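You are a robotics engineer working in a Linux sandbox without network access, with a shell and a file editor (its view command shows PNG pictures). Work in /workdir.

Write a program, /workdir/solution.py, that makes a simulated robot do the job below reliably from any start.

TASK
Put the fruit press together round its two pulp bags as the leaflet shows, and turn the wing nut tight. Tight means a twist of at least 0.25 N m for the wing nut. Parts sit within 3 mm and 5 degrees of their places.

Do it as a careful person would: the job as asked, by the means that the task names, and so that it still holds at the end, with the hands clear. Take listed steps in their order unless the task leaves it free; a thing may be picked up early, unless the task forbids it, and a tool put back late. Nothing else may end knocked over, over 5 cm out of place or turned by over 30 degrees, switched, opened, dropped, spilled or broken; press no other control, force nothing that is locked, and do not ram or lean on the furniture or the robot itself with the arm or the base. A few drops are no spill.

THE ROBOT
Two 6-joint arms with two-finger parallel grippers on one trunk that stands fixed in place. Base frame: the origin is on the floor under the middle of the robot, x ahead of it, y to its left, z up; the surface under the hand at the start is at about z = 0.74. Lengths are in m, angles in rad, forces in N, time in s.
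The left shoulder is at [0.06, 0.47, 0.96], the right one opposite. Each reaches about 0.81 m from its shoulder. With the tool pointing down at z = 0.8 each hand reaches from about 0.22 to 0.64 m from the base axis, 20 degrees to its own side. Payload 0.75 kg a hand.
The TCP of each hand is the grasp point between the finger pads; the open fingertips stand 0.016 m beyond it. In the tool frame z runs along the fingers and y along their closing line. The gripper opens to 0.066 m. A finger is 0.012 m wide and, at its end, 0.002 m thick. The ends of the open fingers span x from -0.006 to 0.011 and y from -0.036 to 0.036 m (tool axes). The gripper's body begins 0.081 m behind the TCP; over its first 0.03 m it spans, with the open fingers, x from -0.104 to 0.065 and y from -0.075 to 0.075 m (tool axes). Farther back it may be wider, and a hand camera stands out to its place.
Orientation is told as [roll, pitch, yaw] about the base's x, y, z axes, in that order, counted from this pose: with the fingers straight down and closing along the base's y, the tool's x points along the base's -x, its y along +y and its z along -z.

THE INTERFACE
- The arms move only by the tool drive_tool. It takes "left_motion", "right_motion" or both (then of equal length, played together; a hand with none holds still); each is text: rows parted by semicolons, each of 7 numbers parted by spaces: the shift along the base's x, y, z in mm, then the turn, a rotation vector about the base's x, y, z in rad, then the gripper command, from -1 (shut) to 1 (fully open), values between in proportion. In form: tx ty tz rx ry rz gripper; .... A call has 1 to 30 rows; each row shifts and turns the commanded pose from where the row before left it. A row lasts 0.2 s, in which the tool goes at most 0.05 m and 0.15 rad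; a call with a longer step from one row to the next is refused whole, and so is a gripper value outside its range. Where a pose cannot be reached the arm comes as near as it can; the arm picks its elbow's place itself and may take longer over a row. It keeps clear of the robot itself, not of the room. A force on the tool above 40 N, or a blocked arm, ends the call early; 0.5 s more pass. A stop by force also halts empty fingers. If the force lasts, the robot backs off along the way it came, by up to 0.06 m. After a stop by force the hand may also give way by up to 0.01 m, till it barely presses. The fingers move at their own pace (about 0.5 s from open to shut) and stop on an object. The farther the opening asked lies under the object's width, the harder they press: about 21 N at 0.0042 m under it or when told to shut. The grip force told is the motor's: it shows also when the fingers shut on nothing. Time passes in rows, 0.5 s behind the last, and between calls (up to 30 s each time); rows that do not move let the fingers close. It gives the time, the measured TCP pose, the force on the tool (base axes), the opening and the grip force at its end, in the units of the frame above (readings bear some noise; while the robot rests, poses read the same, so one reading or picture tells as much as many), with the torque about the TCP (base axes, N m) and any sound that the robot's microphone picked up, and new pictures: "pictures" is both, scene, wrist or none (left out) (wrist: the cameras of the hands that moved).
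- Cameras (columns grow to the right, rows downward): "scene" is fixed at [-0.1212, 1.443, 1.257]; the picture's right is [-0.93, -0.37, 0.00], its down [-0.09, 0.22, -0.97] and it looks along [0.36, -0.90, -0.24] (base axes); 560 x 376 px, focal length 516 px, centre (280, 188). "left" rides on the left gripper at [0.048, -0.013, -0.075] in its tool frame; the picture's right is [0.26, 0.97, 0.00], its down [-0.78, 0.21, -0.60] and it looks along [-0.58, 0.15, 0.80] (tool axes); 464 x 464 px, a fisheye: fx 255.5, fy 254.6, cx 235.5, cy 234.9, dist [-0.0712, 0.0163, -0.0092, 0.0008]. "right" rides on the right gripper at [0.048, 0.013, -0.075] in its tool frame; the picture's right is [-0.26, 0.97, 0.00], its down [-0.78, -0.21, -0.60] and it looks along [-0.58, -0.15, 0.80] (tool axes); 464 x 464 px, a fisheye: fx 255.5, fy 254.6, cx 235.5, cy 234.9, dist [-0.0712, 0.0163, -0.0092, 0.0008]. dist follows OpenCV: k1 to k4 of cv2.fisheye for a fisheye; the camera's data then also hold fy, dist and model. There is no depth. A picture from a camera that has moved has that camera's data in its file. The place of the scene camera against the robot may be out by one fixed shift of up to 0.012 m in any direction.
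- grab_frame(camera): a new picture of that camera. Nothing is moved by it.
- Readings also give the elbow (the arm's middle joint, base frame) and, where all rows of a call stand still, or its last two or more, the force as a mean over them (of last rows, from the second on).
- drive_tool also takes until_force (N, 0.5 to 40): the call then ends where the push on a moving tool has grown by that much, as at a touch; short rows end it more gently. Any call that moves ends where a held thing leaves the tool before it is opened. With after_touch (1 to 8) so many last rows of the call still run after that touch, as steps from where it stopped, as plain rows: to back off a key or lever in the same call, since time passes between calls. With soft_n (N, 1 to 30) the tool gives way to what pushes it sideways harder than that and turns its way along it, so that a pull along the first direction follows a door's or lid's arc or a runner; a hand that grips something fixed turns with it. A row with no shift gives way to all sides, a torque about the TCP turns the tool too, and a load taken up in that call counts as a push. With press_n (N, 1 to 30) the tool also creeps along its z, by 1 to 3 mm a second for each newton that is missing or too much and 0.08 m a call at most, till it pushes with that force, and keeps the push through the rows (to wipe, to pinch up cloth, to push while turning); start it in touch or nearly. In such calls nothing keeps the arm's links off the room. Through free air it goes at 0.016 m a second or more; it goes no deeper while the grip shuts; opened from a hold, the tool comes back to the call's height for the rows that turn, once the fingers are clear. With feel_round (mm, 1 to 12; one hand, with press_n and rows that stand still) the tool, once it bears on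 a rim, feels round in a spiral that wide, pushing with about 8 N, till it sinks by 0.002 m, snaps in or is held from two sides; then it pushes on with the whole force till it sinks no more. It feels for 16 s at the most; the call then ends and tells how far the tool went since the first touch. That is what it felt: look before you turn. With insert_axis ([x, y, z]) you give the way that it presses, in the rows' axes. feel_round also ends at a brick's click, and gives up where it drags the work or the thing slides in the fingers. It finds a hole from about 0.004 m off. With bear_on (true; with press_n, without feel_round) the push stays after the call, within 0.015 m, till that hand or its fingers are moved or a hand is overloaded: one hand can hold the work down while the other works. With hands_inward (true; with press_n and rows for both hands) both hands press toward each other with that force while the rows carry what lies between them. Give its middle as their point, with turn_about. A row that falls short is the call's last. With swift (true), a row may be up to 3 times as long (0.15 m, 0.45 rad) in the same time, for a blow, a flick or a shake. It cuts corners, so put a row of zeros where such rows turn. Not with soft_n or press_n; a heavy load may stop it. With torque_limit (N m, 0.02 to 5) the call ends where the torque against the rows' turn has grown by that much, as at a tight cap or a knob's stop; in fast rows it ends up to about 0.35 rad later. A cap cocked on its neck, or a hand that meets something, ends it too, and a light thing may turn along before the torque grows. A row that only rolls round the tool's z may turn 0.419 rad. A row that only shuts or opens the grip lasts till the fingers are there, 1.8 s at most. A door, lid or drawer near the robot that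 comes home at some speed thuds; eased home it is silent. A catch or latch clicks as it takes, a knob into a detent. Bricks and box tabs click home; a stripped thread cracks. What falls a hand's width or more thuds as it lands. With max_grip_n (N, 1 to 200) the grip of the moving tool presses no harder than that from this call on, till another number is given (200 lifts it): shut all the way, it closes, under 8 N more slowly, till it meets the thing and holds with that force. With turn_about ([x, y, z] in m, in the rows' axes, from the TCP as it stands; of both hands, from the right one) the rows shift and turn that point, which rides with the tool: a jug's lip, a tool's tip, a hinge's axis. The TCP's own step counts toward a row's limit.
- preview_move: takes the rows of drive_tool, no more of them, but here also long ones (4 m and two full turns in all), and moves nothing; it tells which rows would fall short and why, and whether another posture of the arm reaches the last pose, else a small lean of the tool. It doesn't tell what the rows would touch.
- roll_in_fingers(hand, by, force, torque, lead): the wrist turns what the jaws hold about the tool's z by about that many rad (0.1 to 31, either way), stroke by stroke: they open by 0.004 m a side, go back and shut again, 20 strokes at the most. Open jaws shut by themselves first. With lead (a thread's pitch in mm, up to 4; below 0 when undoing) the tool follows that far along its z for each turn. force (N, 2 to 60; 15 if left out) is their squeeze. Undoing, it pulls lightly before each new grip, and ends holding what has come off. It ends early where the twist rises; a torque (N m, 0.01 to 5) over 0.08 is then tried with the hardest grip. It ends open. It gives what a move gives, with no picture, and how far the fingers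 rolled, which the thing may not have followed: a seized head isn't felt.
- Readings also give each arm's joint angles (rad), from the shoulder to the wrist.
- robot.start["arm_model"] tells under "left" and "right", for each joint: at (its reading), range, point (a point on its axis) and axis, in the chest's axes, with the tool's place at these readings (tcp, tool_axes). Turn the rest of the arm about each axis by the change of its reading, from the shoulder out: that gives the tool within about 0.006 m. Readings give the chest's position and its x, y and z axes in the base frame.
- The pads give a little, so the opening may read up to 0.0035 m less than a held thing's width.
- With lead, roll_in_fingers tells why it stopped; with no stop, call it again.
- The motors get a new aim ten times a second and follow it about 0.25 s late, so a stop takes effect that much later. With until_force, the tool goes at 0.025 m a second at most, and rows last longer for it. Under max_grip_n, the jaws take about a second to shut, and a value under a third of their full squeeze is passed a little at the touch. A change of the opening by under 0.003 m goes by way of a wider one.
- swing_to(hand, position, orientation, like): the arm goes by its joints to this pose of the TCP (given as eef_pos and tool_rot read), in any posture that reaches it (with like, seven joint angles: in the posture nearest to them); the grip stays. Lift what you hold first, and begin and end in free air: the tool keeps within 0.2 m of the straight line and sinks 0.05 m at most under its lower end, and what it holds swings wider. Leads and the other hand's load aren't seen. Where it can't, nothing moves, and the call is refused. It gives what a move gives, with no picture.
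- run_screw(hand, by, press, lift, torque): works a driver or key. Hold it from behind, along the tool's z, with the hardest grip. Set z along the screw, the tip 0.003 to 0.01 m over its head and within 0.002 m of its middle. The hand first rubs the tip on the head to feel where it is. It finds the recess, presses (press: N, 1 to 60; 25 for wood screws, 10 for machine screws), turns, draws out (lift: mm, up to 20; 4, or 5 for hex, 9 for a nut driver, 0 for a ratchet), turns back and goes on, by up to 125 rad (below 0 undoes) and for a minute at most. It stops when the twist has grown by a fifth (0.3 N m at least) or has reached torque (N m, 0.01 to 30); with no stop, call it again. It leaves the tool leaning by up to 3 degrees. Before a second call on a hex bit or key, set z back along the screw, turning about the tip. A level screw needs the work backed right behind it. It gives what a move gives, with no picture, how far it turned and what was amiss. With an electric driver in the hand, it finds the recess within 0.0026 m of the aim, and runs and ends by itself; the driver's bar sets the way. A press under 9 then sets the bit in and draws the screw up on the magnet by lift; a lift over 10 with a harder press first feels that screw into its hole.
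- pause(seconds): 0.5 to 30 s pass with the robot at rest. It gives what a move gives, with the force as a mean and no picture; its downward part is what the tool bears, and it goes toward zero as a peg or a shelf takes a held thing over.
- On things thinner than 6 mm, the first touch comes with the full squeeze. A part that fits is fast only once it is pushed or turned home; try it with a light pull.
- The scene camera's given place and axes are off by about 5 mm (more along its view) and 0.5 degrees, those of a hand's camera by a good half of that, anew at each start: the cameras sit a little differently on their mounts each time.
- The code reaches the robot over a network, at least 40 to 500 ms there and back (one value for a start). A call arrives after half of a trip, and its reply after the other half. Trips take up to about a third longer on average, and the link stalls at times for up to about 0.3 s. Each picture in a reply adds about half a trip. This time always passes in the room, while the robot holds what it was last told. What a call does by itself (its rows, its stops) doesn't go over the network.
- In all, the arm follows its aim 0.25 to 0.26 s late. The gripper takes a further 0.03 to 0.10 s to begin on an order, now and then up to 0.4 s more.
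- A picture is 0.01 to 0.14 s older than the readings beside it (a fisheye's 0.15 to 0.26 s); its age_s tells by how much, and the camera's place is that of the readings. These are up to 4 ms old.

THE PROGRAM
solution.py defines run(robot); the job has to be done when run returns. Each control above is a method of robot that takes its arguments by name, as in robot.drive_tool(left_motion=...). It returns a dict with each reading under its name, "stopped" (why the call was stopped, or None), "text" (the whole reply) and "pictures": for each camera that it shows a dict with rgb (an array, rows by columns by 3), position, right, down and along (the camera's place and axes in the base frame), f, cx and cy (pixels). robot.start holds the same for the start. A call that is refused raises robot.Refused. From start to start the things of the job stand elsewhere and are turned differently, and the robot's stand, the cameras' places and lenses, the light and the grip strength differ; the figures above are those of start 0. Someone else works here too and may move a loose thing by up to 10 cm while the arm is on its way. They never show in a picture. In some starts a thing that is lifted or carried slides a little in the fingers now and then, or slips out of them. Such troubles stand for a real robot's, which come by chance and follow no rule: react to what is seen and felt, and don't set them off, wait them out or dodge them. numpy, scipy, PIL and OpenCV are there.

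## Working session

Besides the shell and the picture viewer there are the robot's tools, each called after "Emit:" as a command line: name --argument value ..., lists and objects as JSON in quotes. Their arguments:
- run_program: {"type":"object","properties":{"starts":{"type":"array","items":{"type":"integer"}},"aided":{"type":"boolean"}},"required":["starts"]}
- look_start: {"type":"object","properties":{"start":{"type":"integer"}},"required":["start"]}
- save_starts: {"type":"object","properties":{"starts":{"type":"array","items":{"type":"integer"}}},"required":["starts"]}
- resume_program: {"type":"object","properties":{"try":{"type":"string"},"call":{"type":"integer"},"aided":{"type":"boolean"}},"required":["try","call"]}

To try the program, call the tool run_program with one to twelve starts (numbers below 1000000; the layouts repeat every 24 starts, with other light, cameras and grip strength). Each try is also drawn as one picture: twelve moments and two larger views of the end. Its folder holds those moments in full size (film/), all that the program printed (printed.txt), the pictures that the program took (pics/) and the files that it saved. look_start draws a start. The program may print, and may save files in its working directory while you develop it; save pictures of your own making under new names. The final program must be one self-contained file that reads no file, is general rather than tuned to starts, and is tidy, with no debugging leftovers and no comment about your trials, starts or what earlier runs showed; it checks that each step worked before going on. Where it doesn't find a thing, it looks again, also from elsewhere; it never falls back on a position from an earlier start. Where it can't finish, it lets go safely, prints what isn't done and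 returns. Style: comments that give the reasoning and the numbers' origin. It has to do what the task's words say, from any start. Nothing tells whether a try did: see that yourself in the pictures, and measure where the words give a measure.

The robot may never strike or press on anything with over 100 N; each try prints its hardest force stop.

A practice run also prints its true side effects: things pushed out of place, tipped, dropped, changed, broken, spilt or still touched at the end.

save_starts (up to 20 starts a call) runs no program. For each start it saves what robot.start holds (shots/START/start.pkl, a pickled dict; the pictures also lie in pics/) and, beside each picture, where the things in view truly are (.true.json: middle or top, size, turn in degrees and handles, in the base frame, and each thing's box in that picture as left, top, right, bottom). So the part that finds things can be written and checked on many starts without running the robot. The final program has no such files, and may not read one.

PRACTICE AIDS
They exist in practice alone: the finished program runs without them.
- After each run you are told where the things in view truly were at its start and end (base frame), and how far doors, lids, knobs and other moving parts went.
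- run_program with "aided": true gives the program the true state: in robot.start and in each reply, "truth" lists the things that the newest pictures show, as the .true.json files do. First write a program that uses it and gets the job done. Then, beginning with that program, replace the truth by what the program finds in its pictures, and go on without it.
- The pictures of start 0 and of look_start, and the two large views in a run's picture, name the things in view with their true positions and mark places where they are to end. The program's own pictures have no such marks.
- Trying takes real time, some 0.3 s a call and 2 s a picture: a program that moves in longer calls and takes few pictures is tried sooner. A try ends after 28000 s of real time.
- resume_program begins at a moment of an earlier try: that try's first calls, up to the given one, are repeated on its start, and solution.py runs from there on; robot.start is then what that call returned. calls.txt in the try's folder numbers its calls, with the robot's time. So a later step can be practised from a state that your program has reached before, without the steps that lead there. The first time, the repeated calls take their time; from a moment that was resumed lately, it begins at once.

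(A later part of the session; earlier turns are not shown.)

View /workdir/v/a.png

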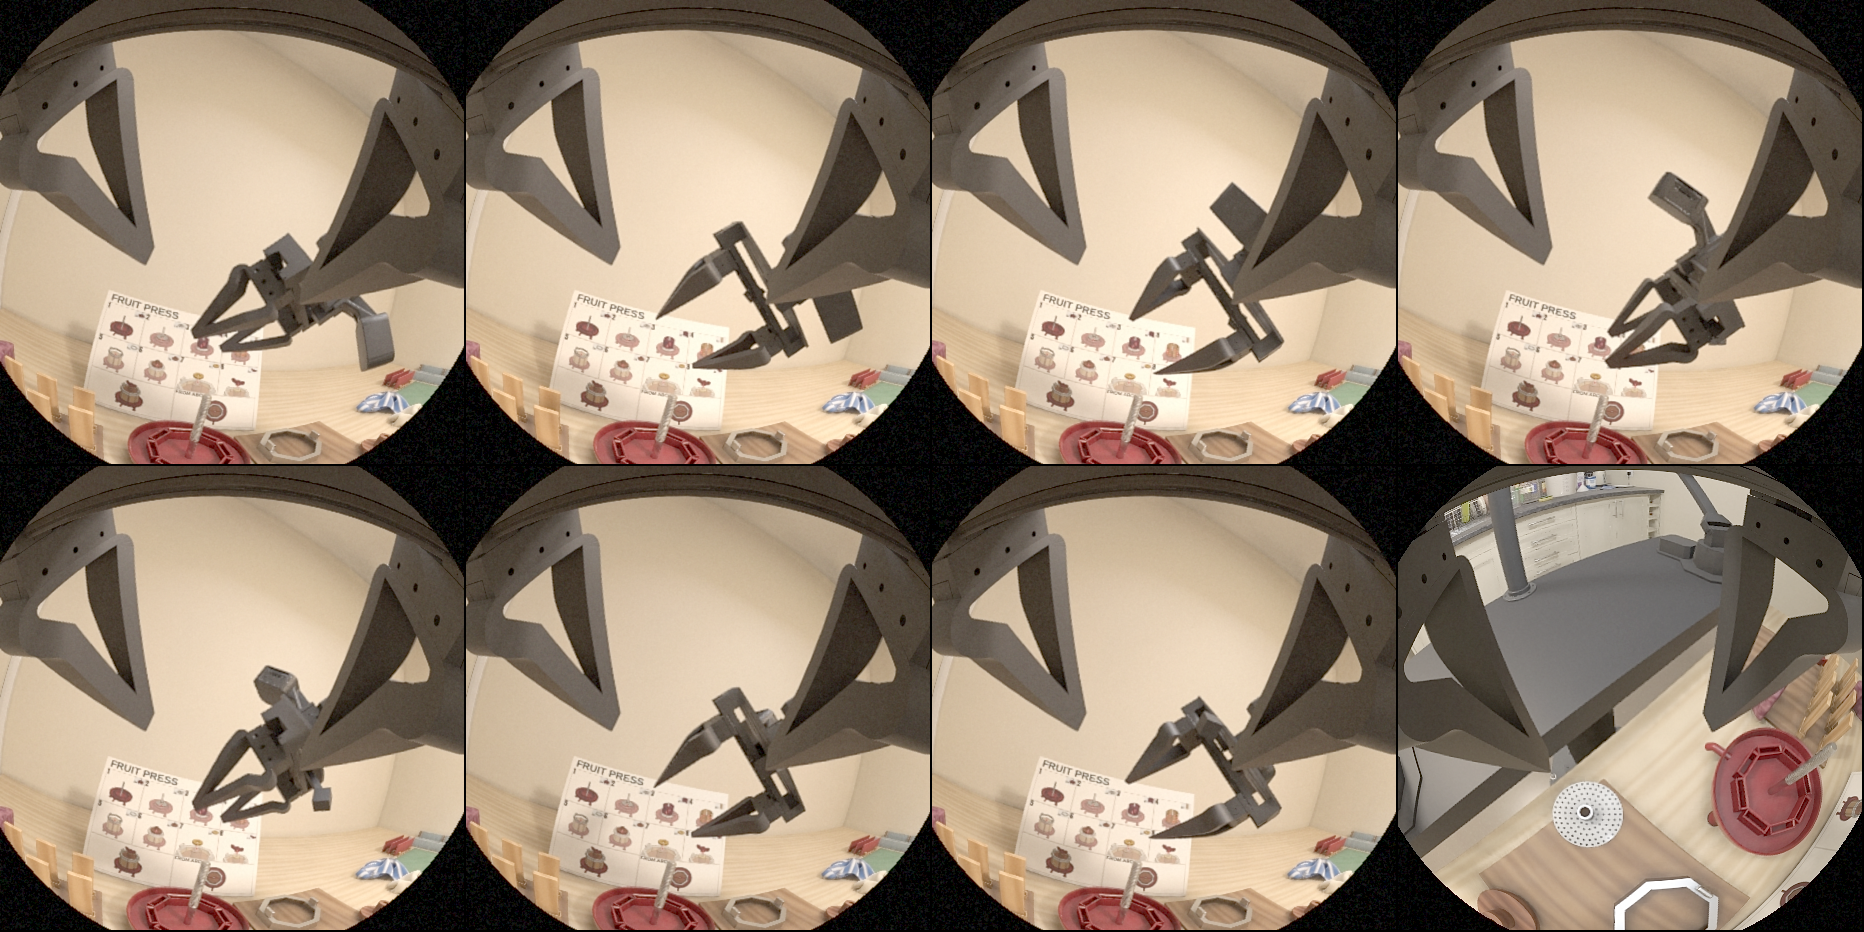

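```bash
cd /workdir && ls -la . src dev runs && wc -l src/*
```

```text
.:
total 68
drwxr-xr-x  9 agent agent  4096 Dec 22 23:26 .
drwxr-xr-x 22 root  root   4096 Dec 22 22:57 ..
drwxr-xr-x  3 agent agent  4096 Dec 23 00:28 dev
drwxr-xr-x  2 agent agent  4096 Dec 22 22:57 pics
drwxr-xr-x 18 agent agent  4096 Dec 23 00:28 runs
drwxr-xr-x 26 agent agent  4096 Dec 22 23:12 shots
-rw-r--r--  1 agent agent 28147 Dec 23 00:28 solution.py
drwxr-xr-x  2 agent agent  4096 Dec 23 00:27 src
drwxr-xr-x  3 agent agent  4096 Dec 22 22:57 start0
drwxr-xr-x  2 agent agent  4096 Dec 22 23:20 v

dev:
total 440
drwxr-xr-x 3 agent agent   4096 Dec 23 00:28 .
drwxr-xr-x 9 agent agent   4096 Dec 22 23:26 ..
drwxr-xr-x 2 agent agent   4096 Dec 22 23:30 __pycache__
-rw-r--r-- 1 agent agent    543 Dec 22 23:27 bag.pkl
-rw-r--r-- 1 agent agent   8611 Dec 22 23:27 base.py
-rw-r--r-- 1 agent agent    342 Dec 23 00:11 build.py
-rw-r--r-- 1 agent agent   1993 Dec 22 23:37 cal1.py
-rw-r--r-- 1 agent agent    602 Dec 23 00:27 cal2.pkl
-rw-r--r-- 1 agent agent   2174 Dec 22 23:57 cal2.py
-rw-r--r-- 1 agent agent    470 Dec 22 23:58 cal3.py
-rw-r--r-- 1 agent agent   1743 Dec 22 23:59 cal4.py
-rw-r--r-- 1 agent agent   1120 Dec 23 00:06 cal5.py
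-rw-r--r-- 1 agent agent    602 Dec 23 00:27 cal74.pkl
-rw-r--r-- 1 agent agent 184044 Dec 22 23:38 calA.pkl
-rw-r--r-- 1 agent agent 122760 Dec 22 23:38 calB.pkl
-rw-r--r-- 1 agent agent    566 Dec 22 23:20 crop.py
-rw-r--r-- 1 agent agent    422 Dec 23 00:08 fg.py
-rw-r--r-- 1 agent agent   1122 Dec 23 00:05 fr.py
-rw-r--r-- 1 agent agent    555 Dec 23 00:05 fr2.py
-rw-r--r-- 1 agent agent   1289 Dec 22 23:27 hoop.pkl
-rw-r--r-- 1 agent agent   4478 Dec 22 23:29 kin.py
-rw-r--r-- 1 agent agent   1553 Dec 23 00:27 lib.py
-rw-r--r-- 1 agent agent   2468 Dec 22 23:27 m_pan.py
-rw-r--r-- 1 agent agent   2693 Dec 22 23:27 m_parts.py
-rw-r--r-- 1 agent agent    719 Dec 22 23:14 mont.py
-rw-r--r-- 1 agent agent    453 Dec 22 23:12 montage.py
-rw-r--r-- 1 agent agent    826 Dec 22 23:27 nut.pkl
-rw-r--r-- 1 agent agent   1779 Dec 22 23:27 pan.pkl
-rw-r--r-- 1 agent agent    713 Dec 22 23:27 plate.pkl
-rw-r--r-- 1 agent agent    370 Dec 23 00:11 rec.py
-rw-r--r-- 1 agent agent    713 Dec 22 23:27 screen.pkl
-rw-r--r-- 1 agent agent    359 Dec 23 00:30 t.py
-rw-r--r-- 1 agent agent    826 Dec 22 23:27 washer.pkl
-rw-r--r-- 1 agent agent   1016 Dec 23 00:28 x1.py

runs:
total 72
drwxr-xr-x 18 agent agent 4096 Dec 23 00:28 .
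drwxr-xr-x  9 agent agent 4096 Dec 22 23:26 ..
drwxr-xr-x  3 agent agent 4096 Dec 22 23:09 002_start1
drwxr-xr-x  4 agent agent 4096 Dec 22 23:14 004_start1
drwxr-xr-x  4 agent agent 4096 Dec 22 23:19 005_start2
drwxr-xr-x  4 agent agent 4096 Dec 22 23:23 006_start11
drwxr-xr-x  4 agent agent 4096 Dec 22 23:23 006_start2
drwxr-xr-x  4 agent agent 4096 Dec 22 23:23 006_start7
drwxr-xr-x  4 agent agent 4096 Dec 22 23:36 007_start2
drwxr-xr-x  4 agent agent 4096 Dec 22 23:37 007_start26
drwxr-xr-x  4 agent agent 4096 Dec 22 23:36 007_start50
drwxr-xr-x  4 agent agent 4096 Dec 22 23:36 007_start74
drwxr-xr-x  4 agent agent 4096 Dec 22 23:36 007_start98
drwxr-xr-x  4 agent agent 4096 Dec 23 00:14 008_start2
drwxr-xr-x  4 agent agent 4096 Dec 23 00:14 008_start7
drwxr-xr-x  4 agent agent 4096 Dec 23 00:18 009_start2
drwxr-xr-x  4 agent agent 4096 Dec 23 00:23 010_start2
drwxr-xr-x  4 agent agent 4096 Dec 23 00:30 011_start2

src:
total 44
drwxr-xr-x 2 agent agent 4096 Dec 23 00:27 .
drwxr-xr-x 9 agent agent 4096 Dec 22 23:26 ..
-rw-r--r-- 1 agent agent  362 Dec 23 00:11 00_head.py
-rw-r--r-- 1 agent agent 2463 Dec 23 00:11 10_geometry.py
-rw-r--r-- 1 agent agent 7751 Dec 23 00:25 20_arm.py
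-rw-r--r-- 1 agent agent 6675 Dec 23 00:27 30_shapes.py
-rw-r--r-- 1 agent agent 9508 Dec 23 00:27 40_vision.py
   15 src/00_head.py
  102 src/10_geometry.py
  150 src/20_arm.py
  135 src/30_shapes.py
  174 src/40_vision.py
  576 total
```

```bash
cd /workdir && cat src/00_head.py src/10_geometry.py src/20_arm.py
```

```text
"""Puts the fruit press together as its leaflet shows and turns the wing nut tight."""
import itertools
import math

import cv2
import numpy as np
from numpy.linalg import norm
from scipy import ndimage
from scipy.spatial.transform import Rotation


class Trouble(Exception):
    """A step did not work out; whoever catches this looks again and tries anew."""


# ---------------------------------------------------------------- geometry
# Poses are 4 x 4 matrices. Most helpers also take whole stacks of them.
DEG = np.pi / 180
UP = np.array([0.0, 0.0, 1.0])


def rot(w):
    return Rotation.from_rotvec(w).as_matrix()


def rotvec(R):
    return Rotation.from_matrix(R).as_rotvec()


def about(axis, angle):
    angle = np.asarray(angle, float)
    i, j = (axis + 1) % 3, (axis + 2) % 3
    R = np.zeros(angle.shape + (3, 3))
    R[..., axis, axis] = 1
    R[..., i, i] = R[..., j, j] = np.cos(angle)
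    R[..., j, i] = np.sin(angle)
    R[..., i, j] = -R[..., j, i]
    return R


def rx(angle):
    return about(0, angle)


def ry(angle):
    return about(1, angle)


def rz(angle):
    return about(2, angle)


def pose(p=(0, 0, 0), R=np.eye(3)):
    p = np.asarray(p, float)
    T = np.zeros(np.broadcast_shapes(p.shape[:-1], R.shape[:-2]) + (4, 4))
    T[..., :3, :3], T[..., :3, 3], T[..., 3, 3] = R, p, 1
    return T


def inv(T):
    R = T[..., :3, :3].swapaxes(-1, -2)
    return pose(-(R @ T[..., :3, 3:])[..., 0], R)


def apply(T, points):
    """Points (n x 3, or a single one) carried by each of the poses T."""
    points = np.asarray(points, float)
    if points.ndim == 1:
        return T[..., :3, :3] @ points + T[..., :3, 3]
    return points @ T[..., :3, :3].swapaxes(-1, -2) + T[..., None, :3, 3]


def shifted(T, d):
    return pose(T[..., :3, 3] + d, T[..., :3, :3])


def nudged(T, x):
    """T shifted by x[:3] and turned by x[3:] about its own origin, both in the outer axes."""
    return pose(T[..., :3, 3] + x[..., :3], rot(x[..., 3:]) @ T[..., :3, :3])


def gap(A, B):
    """The nudge that takes B to A."""
    turn = A[..., :3, :3] @ B[..., :3, :3].swapaxes(-1, -2)
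    return np.concatenate([A[..., :3, 3] - B[..., :3, 3], rotvec(turn)], -1)


def unit(v):
    v = np.asarray(v, float)
    return v / (norm(v, axis=-1, keepdims=True) + 1e-12)


def wrap(angle, period=2 * np.pi):
    return (angle + period / 2) % period - period / 2


def heading(angle):
    return rz(angle)[..., 0]


def yaw_of(T):
    return np.arctan2(T[..., 1, 0] - T[..., 0, 1], T[..., 0, 0] + T[..., 1, 1])


def tilt_of(T):
    return np.arccos(np.clip(T[..., 2, 2], -1, 1))


def grid(*axes):
    """Every combination of the given values, one a row."""
    return np.stack(np.meshgrid(*axes, indexing="ij"), -1).reshape(-1, len(axes))


def spread(*sigmas):
    return np.diag(np.square(np.hstack(sigmas)))


# ---------------------------------------------------------------- arms
# Link lengths and joint ranges as robot.start["arm_model"] tells them. The joints are waist,
# shoulder, elbow, forearm roll, wrist pitch and hand roll. The ranges are cut short of a
# stretched elbow and a straight wrist, where drive_tool cannot follow.
UPPER_ARM, ELBOW_OFFSET, FOREARM, HAND = 0.3, 0.05955, 0.3, 0.1998
LOWEST = np.array([-1.9, -1.2, 0.42, -2.2, 0.25, -2.9])
HIGHEST = np.array([1.9, 1.17, 2.75, 2.2, 2.1, 2.9])
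DOWN = np.diag([-1.0, 1.0, -1.0])  # the tool's axes at roll = pitch = yaw = 0
FLANGE = ry(np.pi / 2)  # the tool's axes in those of the last link
FULL_OPENING = 0.066


class Arm:
    """One arm. Its methods take true joint angles: the readings plus the calibrated offsets."""

    def __init__(self, robot, side):
        self.robot, self.side = robot, side
        self.sign = 1 if side == "left" else -1
        self.shoulder = np.array([0.06, 0.47 * self.sign, 0.96])
        self.offset = np.zeros(6)
        self.take(robot.start)
        self.aim = self.read - self.friction(self.read)[0]  # the commanded joint angles
        self.aim_is_guess = True
        self.plan = self.q  # where the last move was meant to end
        self.grip = FULL_OPENING
        picture = robot.start["pictures"][side]
        axes = np.array([picture["right"], picture["down"], picture["along"]]).T
        self.told_mount = inv(self.fk(self.read)) @ pose(picture["position"], rot(rotvec(axes)))
        self.mount = self.told_mount

    def links(self, q):
        """The tool's pose, a point on each joint's axis, and the axes."""
        q = np.moveaxis(q, -1, 0)
        waist = rz(q[0])
        upper = waist @ ry(q[1])
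        fore = upper @ ry(q[2] - np.pi / 2)
        rolled = fore @ rx(q[3])
        hand = rolled @ ry(q[4]) @ rx(q[5])
        elbow = self.shoulder + upper @ [ELBOW_OFFSET, 0, UPPER_ARM]
        wrist = elbow + FOREARM * fore[..., 0]
        base = self.shoulder + 0 * elbow
        axes = [waist[..., 2], waist[..., 1], waist[..., 1], fore[..., 0], rolled[..., 1], hand[..., 0]]
        return (pose(wrist + HAND * hand[..., 0], hand @ FLANGE),
                np.stack([base, base, elbow, wrist, wrist, wrist], -2), np.stack(axes, -2))

    def fk(self, q):
        return self.links(q)[0]

    def ik(self, T):
        """Joint angles with the elbow up; NaN where the pose is out of reach."""
        x, y, z = np.moveaxis(T[..., :3, 3] - HAND * T[..., :3, 2] - self.shoulder, -1, 0)
        upper, kink = math.hypot(UPPER_ARM, ELBOW_OFFSET), math.atan2(ELBOW_OFFSET, UPPER_ARM)
        far = np.sqrt(x * x + y * y + z * z)
        with np.errstate(invalid="ignore"):
            rise = np.arccos((upper ** 2 + far ** 2 - FOREARM ** 2) / (2 * upper * far))
            elbow = np.arccos((far ** 2 - upper ** 2 - FOREARM ** 2) / (2 * upper * FOREARM)) + kink
        waist, shoulder = np.arctan2(y, x), np.arctan2(np.hypot(x, y), z) - rise - kink
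        M = (rz(waist) @ ry(shoulder + elbow - np.pi / 2)).swapaxes(-1, -2) @ T[..., :3, :3] @ FLANGE.T
        return np.stack([waist, shoulder, elbow, np.arctan2(M[..., 1, 0], -M[..., 2, 0]),
                         np.arccos(np.clip(M[..., 0, 0], -1, 1)),
                         np.arctan2(M[..., 0, 1], M[..., 0, 2])], -1)

    @staticmethod
    def slack(q):
        """How far the nearest joint is from the end of its range; below 0 if out of reach."""
        return np.nan_to_num(np.minimum(q - LOWEST, HIGHEST - q).min(-1), nan=-1.0)

    @property
    def q(self):
        return self.read + self.offset

    @property
    def tool(self):
        return self.fk(self.q)

    def take(self, reply):
        """Notes a reply's readings. The pose is read more finely than the joint angles are."""
        turn = Rotation.from_euler("xyz", reply[self.side + "_tool_rot"]).as_matrix()
        self.read = self.ik(pose(reply[self.side + "_eef_pos"], turn @ DOWN))
        self.opening = reply[self.side + "_opening"]
        self.reply = reply

    def friction(self, q):
        """A joint rests within sag +- play of its aim and moves only at the edge of that band.
        Both grow with the arm's reach at the shoulder (measured as reading minus command)."""
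        reach = norm((self.fk(q)[:3, 3] - self.shoulder)[:2])
        return (np.array([0, 0.003 + 0.036 * reach, 0.009, 0, 0.002, 0]),
                np.array([0.0035, 0.006 + 0.011 * reach, 0.0075, 0.001, 0.002, 0.001]))

    def sync(self):
        """Rows only add to the command, so swing_to sets it to a known pose, in free air."""
        aim = np.clip(self.read - self.friction(self.read)[0], LOWEST - 0.1, HIGHEST + 0.03)
        T = self.fk(aim)
        self.take(self.robot.swing_to(
            hand=self.side, position=T[:3, 3].tolist(), like=list(self.reply[self.side + "_joint angles"]),
            orientation=Rotation.from_matrix(T[:3, :3] @ DOWN).as_euler("xyz").tolist()))
        self.aim, self.aim_is_guess, self.plan = aim, False, self.q

    def drive(self, aims, pace=1.0, rest=0, **options):
        """Takes the command through the aims, straight in the joints; pace 1 is the top speed."""
        steps = []
        for aim in aims:
            for count in itertools.count(1):
                T = self.fk(np.linspace(self.aim, aim, count + 1))
                rows = gap(T[1:], T[:-1])
                if (norm(rows[:, :3], axis=1).max() < 0.048 * pace
                        and norm(rows[:, 3:], axis=1).max() < 0.145 * pace
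                        and np.abs(aim - self.aim).max() < 0.2 * count):
                    break
            steps.append(rows)
            self.aim = aim
        steps = np.vstack(steps + [np.zeros((rest, 6))]) * [1000, 1000, 1000, 1, 1, 1]
        jaws = 2 * self.grip / FULL_OPENING - 1
        rows = [" ".join("%.6f" % v for v in (*step, jaws)) for step in steps]
        for first in range(0, len(rows), 30):
            motion = {self.side + "_motion": ";".join(rows[first:first + 30])}
            self.take(self.robot.drive_tool(**motion, **options))
            if self.reply["stopped"] or "out of reach" in self.reply["text"]:
                self.aim = self.read - self.friction(self.read)[0]
                self.aim_is_guess, self.plan = True, self.q
                raise Trouble("the %s arm stopped (%s)" % (self.side, self.reply["stopped"] or "out of reach"))

    def move(self, path, pace=1.0, rest=0, **options):
        """Follows the joint angles in path; each joint that has to move is led by its play."""
        aims = []
        for q in path:
            sag, play = self.friction(q)
            step = q - self.plan
            aims.append(q - self.offset - sag + np.sign(step) * (np.abs(step) > 0.001) * play)
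            self.plan = q
        self.drive(aims, pace, rest, **options)

    def miss(self, goal, point):
        """How far a point that rides with the tool, and the tool's axes, are from their goal."""
        return gap(goal @ pose(point), self.tool @ pose(point))

    def trim(self, goal, point):
        """The change of the joints that takes out most of the miss. The wrist does most of it,
        having the least play; the rest is left because every move ends about 0.8 mm off by chance."""
        tool, centres, axes = self.links(self.q)
        J = np.hstack([np.cross(axes, apply(tool, point) - centres), axes]).T
        freedom = spread(0.002, 0.003, 0.003, 0.008, 0.008, 0.008)
        tolerance = spread(0.0003, 0.0003, 0.0005, 0.01, 0.01, 0.004)
        return 0.7 * freedom @ J.T @ np.linalg.solve(J @ freedom @ J.T + tolerance, self.miss(goal, point))

    def set_grip(self, opening, **options):
        self.grip = min(opening, FULL_OPENING)
        self.drive([], rest=1, **options)
```

```bash
cd /workdir && cat src/30_shapes.py src/40_vision.py; cat dev/lib.py dev/rec.py dev/build.py dev/x1.py
```

```text
# ---------------------------------------------------------------- the parts' shapes
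class Solids:
    """A union of solids, each the overlap of a box and a tube round that box's z axis."""

    def __init__(self, items=()):
        self.items = list(items)  # (pose, low corner, high corner, inner radius, outer radius)
        if self.items:
            frames, self.low, self.high, self.inner, self.outer = (np.array(v, float) for v in zip(*self.items))
            self.into = inv(frames)

    def __add__(self, other):
        return Solids(self.items + other.items)

    def at(self, T):
        return Solids((T @ frame, *rest) for frame, *rest in self.items)

    def distance(self, points):
        """From each point to the nearest solid; below 0 inside."""
        local = apply(self.into, points)
        radius = np.hypot(local[..., 0], local[..., 1])
        x, y, z = np.moveaxis(np.maximum(self.low[:, None] - local, local - self.high[:, None]), -1, 0)
        bore = np.where(self.inner > 0, self.inner, -1)[:, None]
        flat = np.maximum(self.corner(x, y), np.maximum(radius - self.outer[:, None], bore - radius))
        return self.corner(flat, z).min(0)

    @staticmethod
    def corner(a, b):
        return np.where((a > 0) & (b > 0), np.hypot(a, b), np.maximum(a, b))

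    def hide(self, eye, points, skin=0.0003):
        """Which points are hidden from the eye; those within skin of a surface lie on it."""
        if not self.items:
            return np.zeros(len(points), bool)
        start = apply(self.into, eye)[:, None]
        ray = apply(self.into, points) - start + 1e-12
        a, b = (self.low[:, None] + skin - start) / ray, (self.high[:, None] - skin - start) / ray
        enter, leave = np.minimum(a, b).max(-1).clip(0, None), np.maximum(a, b).min(-1).clip(None, 1)
        start, ray = start[..., :2], ray[..., :2]
        nearest = np.clip(-(start * ray).sum(-1) / (ray * ray).sum(-1), enter, leave)
        near, first, last = (norm(start + t[..., None] * ray, axis=-1) for t in (nearest, enter, leave))
        return ((enter < leave) & (near < self.outer[:, None] - skin)
                & (np.maximum(first, last) > self.inner[:, None] + skin)).any(0)


def block(low, high, frame=np.eye(4)):
    return Solids([(frame, low, high, -1, 9)])


def tube(inner, outer, bottom, top, low=(-9, -9)):
    return Solids([(np.eye(4), (*low, bottom), (9, 9, top), inner or -1, outer)])


class Shape:
    """What a kind of part looks like: points along its edges, and the solids that it is made of."""

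    def __init__(self, name, turns):
        self.name = name
        self.turns = turns  # how many times it looks the same in one turn about z; 0 if it is round
        self.edges = np.zeros((0, 3, 3))  # a point, the edge's direction, the way to its brighter side
        self.barrels = []  # round sides, whose outline depends on the eye: radius and heights
        self.solids = Solids()

    def add(self, points, along, brighter=(0, 0, 0)):
        self.edges = np.concatenate([self.edges, np.stack(np.broadcast_arrays(points, along, brighter), 1)])

    def line(self, a, b, count, frame=np.eye(4), brighter=(0, 0, 0)):
        a, b = apply(frame, [a, b])
        self.add(a + np.outer(np.arange(count) + 0.5, b - a) / count, unit(b - a), frame[:3, :3] @ brighter)

    def arc(self, radius, z, count, half=np.pi, brighter=0):
        out = heading(half * ((2 * np.arange(count) + 1) / count - 1))
        self.add(radius * out + z * UP, np.cross(UP, out), brighter * out)

    def barrel(self, radius, bottom, top, count):
        self.barrels += [(radius, bottom + (top - bottom) * (i + 0.5) / count) for i in range(count)]

    def ring(self, inner, outer, bottom, top, count, sides):
        self.solids += tube(inner, outer, bottom, top)
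        self.arc(outer, bottom, count)
        self.arc(outer, top, count)
        self.barrel(outer, bottom, top, sides)

    def box(self, low, high, counts, frame=np.eye(4)):
        self.solids += block(low, high, frame)
        for corner in itertools.product(*zip(low, high)):
            for axis in range(3):
                if corner[axis] == low[axis]:
                    self.line(corner, np.where(np.arange(3) == axis, high, corner), counts[axis], frame)

    def outline(self, eye):
        """The edges as seen from the eye (in the shape's own axes), hidden ones too."""
        if not self.barrels:
            return self.edges
        radius, z = np.tile(np.array(self.barrels).T, 2)
        aside = np.arccos(np.minimum(1, radius / norm(eye[:2]))) * np.repeat([1, -1], len(self.barrels))
        points = radius[:, None] * heading(math.atan2(eye[1], eye[0]) + aside) + np.outer(z, UP)
        return np.concatenate([self.edges, np.stack(np.broadcast_arrays(points, UP, 0 * UP), 1)])


# The sizes (m) were measured in close pictures. Each part's origin is in the middle of its base.
FLOOR, SOCKET_TOP, RIM_TOP, SPINDLE_TOP = 0.0428, 0.0643, 0.0607, 0.2  # the pan, above the table
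PAN_RADIUS, SOCKET_RADIUS = 0.105, 0.0633


def pan_shape():
    """x points at the spout."""
    s = Shape("pan", 8)
    s.solids = tube(0, 0.105, 0.0396, FLOOR) + tube(0.1015, 0.105, FLOOR, RIM_TOP) + tube(0, 0.007, 0, 0.199)
    s.arc(0.105, RIM_TOP, 96)
    s.arc(0.1015, RIM_TOP, 96, brighter=1)
    s.arc(0.1056, 0.0396, 96)
    s.arc(0.0991, FLOOR, 96, brighter=-1)
    s.arc(0.007, FLOOR, 12)
    s.arc(0.0058, SPINDLE_TOP, 24)
    s.barrel(0.007, FLOOR, 0.196, 30)
    for k in range(8):
        frame = pose(R=rz(k * np.pi / 4))
        for near, far, side in ((0.0552, 0.0586, -1), (0.0682, 0.0714, 1)):
            s.solids += block((near, -0.0238, FLOOR), (far, 0.0238, SOCKET_TOP), frame)
            s.solids += block((0.0552, side * 0.0221 - 0.0017, FLOOR), (0.0714, side * 0.0221 + 0.0017, SOCKET_TOP),
                              frame)
            s.line((0.0586, side * 0.0205, SOCKET_TOP), (0.0682, side * 0.0205, SOCKET_TOP), 3, frame, (0, side, 0))
            s.line((0.0586, side * 0.0238, SOCKET_TOP), (0.0714, side * 0.0238, SOCKET_TOP), 3, frame, (0, -side, 0))
            s.line((0.0714, side * 0.0238, FLOOR), (0.0714, side * 0.0238, SOCKET_TOP), 5, frame)
        # The walls' tops catch the light, and their feet lie in shadow.
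        for x, half, z, brighter in ((0.0552, 0.0238, SOCKET_TOP, 1), (0.0586, 0.0205, SOCKET_TOP, -1),
                                     (0.0682, 0.0205, SOCKET_TOP, 1), (0.0714, 0.0238, SOCKET_TOP, -1),
                                     (0.0552, 0.0238, FLOOR, -1), (0.0714, 0.0238, FLOOR, 1)):
            s.line((x, -half, z), (x, half, z), 8, frame, (brighter, 0, 0))
    return s


PAN = pan_shape()


# ---------------------------------------------------------------- pictures
class View:
    """A picture from a hand's fisheye, with the readings that it was taken at."""

    def __init__(self, arm, picture):
        self.arm, self.read, self.opening = arm, arm.read, arm.opening
        self.image = cv2.GaussianBlur(np.ascontiguousarray(picture["rgb"]), (0, 0), 0.6)
        self.focal = np.array([picture["f"], picture["fy"]])
        self.centre = np.array([picture["cx"], picture["cy"]])
        self.bend = np.r_[np.array(picture["dist"])[::-1], 1]
        self.blind = self.blind_pixels()

    @property
    def camera(self):
        """Worked out anew each time, because the calibration keeps improving."""
        return self.arm.fk(self.read + self.arm.offset) @ self.arm.mount

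    def pixels(self, points):
        """Where points, given in the camera's axes, show in the picture."""
        radius = np.hypot(points[..., 0], points[..., 1]) + 1e-12
        angle = np.minimum(np.arctan2(radius, points[..., 2]), 1.5)
        scale = angle * np.polyval(self.bend, angle * angle) / radius
        return points[..., :2] * scale[..., None] * self.focal + self.centre

    def sample(self, image, pixels):
        """The image's values at the pixels (any array of them); 0 outside the picture."""
        flat = pixels.reshape(-1, 2).astype(np.float32)
        padded = np.resize(flat, (len(flat) // 1000 + 1, 1000, 2))  # remap takes no very long rows
        values = cv2.remap(image, padded, None, cv2.INTER_LINEAR).reshape(-1, *image.shape[2:])
        return values[:len(flat)].reshape(pixels.shape[:-1] + image.shape[2:]).astype(np.float32)

    def shows(self, pixels):
        return self.sample(self.blind, pixels) > 254

    def blind_pixels(self):
        top = self.image.max(2).astype(np.float32)
        dark = ((top < 75) & (top - self.image.min(2) < 0.36 * top + 4)).astype(np.uint8)
        dark = cv2.dilate(cv2.morphologyEx(dark, cv2.MORPH_OPEN, np.ones((9, 9))), np.ones((9, 9)))
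        dark[:4], dark[-4:], dark[:, :4], dark[:, -4:] = 1, 1, 1, 1
        return (255 * (1 - dark)).astype(np.uint8)

    def steps(self, pixels, normals, polarity, span):
        """The changes of colour met along each normal within span pixels: where, and how strong."""
        along = np.arange(-span - 1, span + 1.1, 0.5)
        line = pixels[:, None] + along[:, None] * normals[:, None]
        aside = (normals[:, ::-1] * [1, -1])[:, None]
        colours = self.sample(self.image, np.stack([line - aside, line, line + aside])).mean(0)
        change = colours[:, 2:] - colours[:, :-2]
        slope = norm(change, axis=2) * (change.sum(2) * polarity[:, None] >= 0)
        before, peak, after = slope[:, :-2], slope[:, 1:-1], slope[:, 2:]
        where = along[2:-2] + 0.5 * np.clip(0.5 * (before - after) / (before - 2 * peak + after - 1e-6), -0.5, 0.5)
        contrast = peak / (colours[:, 2:-2].mean(2) + 30)
        return where, np.minimum(contrast, 0.4) * ((peak > before) & (peak >= after))


class Sight:
    """A view with its camera's pose, and the solids that may hide a part, in the part's outer frame."""

    def __init__(self, view, camera, screens):
        self.view, self.eye, self.into, self.screens = view, camera[:3, 3], inv(camera), screens

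    def pixels(self, points):
        return self.view.pixels(points @ self.into[:3, :3].T + self.into[:3, 3])

    def visible(self, shape, T):
        """Those edge points of the shape at T that the picture shows, in the shape's axes."""
        eye = apply(inv(T), self.eye)
        edges = shape.outline(eye)
        edges = edges[self.view.shows(self.pixels(apply(T, edges[:, 0])))]
        edges = edges[~shape.solids.hide(eye, edges[:, 0])]
        return edges[~self.screens.hide(self.eye, apply(T, edges[:, 0]), skin=-0.0005)]

    def measure(self, edges, T, span):
        """For each edge point: how it moves across its edge as T is nudged, and the steps found there."""
        points, along, brighter = (edges @ T[:3, :3].T).swapaxes(0, 1)
        pixels = self.pixels(points + T[:3, 3])
        slopes = (self.pixels(points + T[:3, 3] + 1e-5 * np.eye(3)[:, None]) - pixels) / 1e-5
        normals = unit(np.einsum("ni,ink->nk", along, slopes))[:, ::-1] * [1, -1]
        across = np.einsum("ink,nk->ni", slopes, normals)
        polarity = np.sign((across * brighter).sum(1))
        return np.hstack([across, np.cross(points, across)]), *self.view.steps(pixels, normals, polarity, span)


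class Fit:
    """The pose near a guess at which a shape's edges lie on those in the pictures.

    Each edge point is drawn to all steps of colour near it, the more the stronger and nearer they
    are, and 'near' narrows from round to round. score is the share of points that end on a step."""

    def __init__(self, shape, guess, doubt, sights, widths=(5, 3.5, 2.5, 1.5, 1, 0.8), start=None):
        T, prior = guess if start is None else start, np.linalg.inv(doubt)
        for turn, width in enumerate(widths):
            if turn % 2 == 0:
                shown = [sight.visible(shape, T) for sight in sights]
            self.count = sum(map(len, shown))
            self.T, self.information, self.score = T, np.zeros((6, 6)), 0.0
            if self.count < 12:
                return
            found = [sight.measure(edges, T, max(3, int(2.5 * width))) for sight, edges in zip(sights, shown)]
            J, where, strength = (np.concatenate(part) for part in zip(*found))
            x, drift = np.zeros(6), gap(T, guess)
            for _ in range(6):
                off = where - (J @ x)[:, None]
                pull = strength ** 2 * np.exp(-0.5 * (off / width) ** 2)
                total = pull.sum(1)
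                weight = total / (total + 0.003) / width ** 2
                self.information = J.T @ (J * weight[:, None])
                slope = J.T @ (weight * (pull * off).sum(1) / (total + 1e-12)) - prior @ (drift + x)
                x += np.linalg.solve(self.information + prior, slope)
            T = nudged(T, x)
        hits = np.minimum((strength * (np.abs(where - (J @ x)[:, None]) < 1)).max(1) / 0.08, 1)
        self.T, self.score = T, hits.mean()
        self.scores = [part.mean() if len(part) >= 12 else np.nan
                       for part in np.split(hits, np.cumsum([len(edges) for edges in shown[:-1]], dtype=int))]
        self.doubt = np.linalg.inv(self.information / 4 + prior)  # neighbouring points err alike


class Calibration:
    """Finds where the hands and their cameras truly are, from sightings of the pan.

    What the motors read differs from the truth by an offset at each joint, and each camera sits a
    little off its told place. The unknowns are these 12 numbers for each arm and the pan's pose."""

    # One sighting's own error: the encoders' steps, and edges that shading shifts a little.
    NOISE = spread([0.0004] * 3, 0.0025, 0.0025, 0.002)

    def __init__(self, arms, pan):
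        self.arms, self.pan, self.x = arms, pan, np.zeros(24)
        one_arm = np.r_[0.025, 0.01, 0.01, 0.05, 0.05, 0.05, 0.0025, 0.0025, 0.006, [0.005] * 3]
        self.doubt = spread(one_arm, one_arm, 0.05, 0.05, 0.005, 0.002, 0.002, 0.3)
        self.pan_may_have_moved(0, 0)

    def pan_may_have_moved(self, shift, turn):
        """What is known so far becomes the prior for the sightings to come."""
        self.doubt[24:, 24:] += spread(shift, shift, 0, 0, 0, turn)
        self.prior, self.sightings = (self.x.copy(), self.pan, np.linalg.inv(self.doubt)), []

    def slopes(self, arm, read, point):
        """How the pan, as this arm sees it, moves against the pan itself with each unknown."""
        tool, centres, axes = arm.links(read + arm.offset)
        camera = tool @ arm.mount
        centres, axes = np.vstack([centres, [camera[:3, 3]] * 3]), np.vstack([axes, camera[:3, :3].T])
        turns = np.hstack([np.cross(axes, point - centres), axes])
        J = np.zeros((30, 6))
        first = 12 * self.arms.index(arm)
        J[first:first + 12] = np.vstack([turns[:6], np.hstack([axes[6:], np.zeros((3, 3))]), turns[6:]])
        J[24:] = -np.eye(6)
        return J.T

    def expected_doubt(self, view):
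        J = self.slopes(view.arm, view.read, self.pan[:3, 3])
        return J @ self.doubt @ J.T + self.NOISE

    def add(self, view, fit):
        information = fit.information / 4
        weight = information @ np.linalg.inv(np.eye(6) + self.NOISE @ information)
        self.sightings.append((view.arm, view.read, inv(view.camera) @ fit.T, weight))
        x0, pan0, prior = self.prior
        for _ in range(3):
            H, slope = prior.copy(), prior @ np.r_[self.x - x0, gap(self.pan, pan0)]
            for arm, read, seen, weight in self.sightings:
                T = arm.fk(read + arm.offset) @ arm.mount @ seen
                J, miss = self.slopes(arm, read, T[:3, 3]), gap(T, self.pan)
                if seen is not self.sightings[-1][2]:  # an old sighting that disagrees counts for less
                    weight = weight / (1 + miss @ weight @ miss / 40)
                H += J.T @ weight @ J
                slope += J.T @ weight @ miss
            step = -np.linalg.solve(H, slope)
            self.x, self.pan, self.doubt = self.x + step[:24], nudged(self.pan, step[24:]), np.linalg.inv(H)
            for arm, x in zip(self.arms, self.x.reshape(2, 12)):
                arm.plan = arm.plan + x[:6] - arm.offset
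                arm.offset, arm.mount = x[:6], arm.told_mount @ pose(x[6:9], rot(x[9:]))


import glob,pickle,sys,time,json,os
for _f in sorted(glob.glob('/workdir/src/*.py')): exec(compile(open(_f).read(),_f,'exec'))
np.set_printoptions(suppress=True,linewidth=190,precision=4)
def readlog(d):
    f=open(f'/workdir/runs/{d}/log.pkl','rb'); L=[]
    while True:
        try: L.append(pickle.load(f))
        except Exception: return L
class Dummy:
    def __init__(s,start): s.start=start
def sheet(ims,out='/workdir/v/a.png',W=1800):
    rows=[[]]
    for i in ims:
        if sum(j.shape[1] for j in rows[-1])+i.shape[1]>W and rows[-1]: rows.append([])
        rows[-1].append(i)
    R=[np.hstack([cv2.copyMakeBorder(np.ascontiguousarray(i),0,max(j.shape[0] for j in r)-i.shape[0],0,2,0) for i in r]) for r in rows]
    w=max(r.shape[1] for r in R); cv2.imwrite(out,np.vstack([cv2.copyMakeBorder(r,0,2,0,w-r.shape[1],0) for r in R])[:,:,::-1])
def overlay(view,items,S=2,gam=0.7,crop=True,cam=None):
    """items: (shape,T) in world"""
    im=cv2.resize((255*(view.image/255.)**gam).astype(np.uint8),None,fx=S,fy=S,interpolation=cv2.INTER_CUBIC); U=[np.zeros((0,2))]
    for sh,T in items:
        s=Sight(view,view.camera if cam is None else cam,Solids()); u=(s.pixels(apply(T,s.visible(sh,T)[:,0]))+.5)*S-.5; U.append(u)
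        for p in u: cv2.circle(im,(int(p[0]*16),int(p[1]*16)),14,(0,255,255),-1,cv2.LINE_AA,4)
    U=np.vstack(U)
    if crop and len(U):
        U=np.clip(U,0,464*S); lo=np.maximum(U.min(0)-25,0).astype(int); hi=(U.max(0)+25).astype(int); im=im[lo[1]:hi[1],lo[0]:hi[0]]
    return np.ascontiguousarray(im[::-1,::-1])
import pickle, time
class Rec:
    def __init__(s,robot):
        s.r=robot; s.start=robot.start; s.Refused=robot.Refused; s.f=open('log.pkl','wb'); s.n=0; pickle.dump(('start',{},robot.start),s.f)
    def __getattr__(s,name):
        def call(**kw):
            r=getattr(s.r,name)(**kw); s.n+=1; pickle.dump((name,kw,r),s.f); s.f.flush(); return r
        return call
"""build.py [extra.py ...]: concatenates src/*.py (and dev extras) into solution.py"""
import sys,glob
s=''.join(open(f).read() for f in sorted(glob.glob('/workdir/src/*.py')))
for f in sys.argv[1:]: s+='\n'+open(f).read()
open('/workdir/solution.py','w').write(s.rstrip()+'\n'); compile(s,'solution.py','exec'); print(s.count('\n'),'lines')
def run(robot):
    robot=Rec(robot); arms=[Arm(robot,h) for h in('left','right')]; l,r=arms
    for a,(o,m) in zip(arms,pickle.load(open('/workdir/dev/cal2.pkl','rb'))): a.offset,a.mount=o,m; a.sync()
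    ori=lambda az,t,roll=0:rz(az*DEG)@ry(-t*DEG)@DOWN@rz(roll*DEG)
    r.move([r.ik(pose((.36,-.25,1.1),ori(40,30)))]); l.move([l.ik(pose((.25,.3,1.12),ori(-40,40)))])
    l.move([l.ik(pose((.25,.135,1.13),ori(-30,65)))])
    for g in (0.066,0.02):
      r.set_grip(g)
      for roll in (np.arange(-150,165,22.5) if g>.05 else (135,90,45,0,-45,-90)):
        r.move([r.ik(pose((.39,.06,1.06),ori(60,45,roll)))],rest=2); robot.grab_frame(camera='left')
    l.move([l.ik(pose((.25,.35,1.12),ori(-40,40)))])
    r.move([r.ik(pose((.33,-.2,1.05),ori(30,20)))],rest=2)
    for g in np.arange(0,.067,.006): r.set_grip(g); r.drive([],rest=2); robot.grab_frame(camera='right')
    for az,p in ((150,(.33,-.15,1.05)),(130,(.33,-.3,1.05))):
        r.move([r.ik(pose(p,ori(az,0)))],rest=2); robot.grab_frame(camera='right')
```

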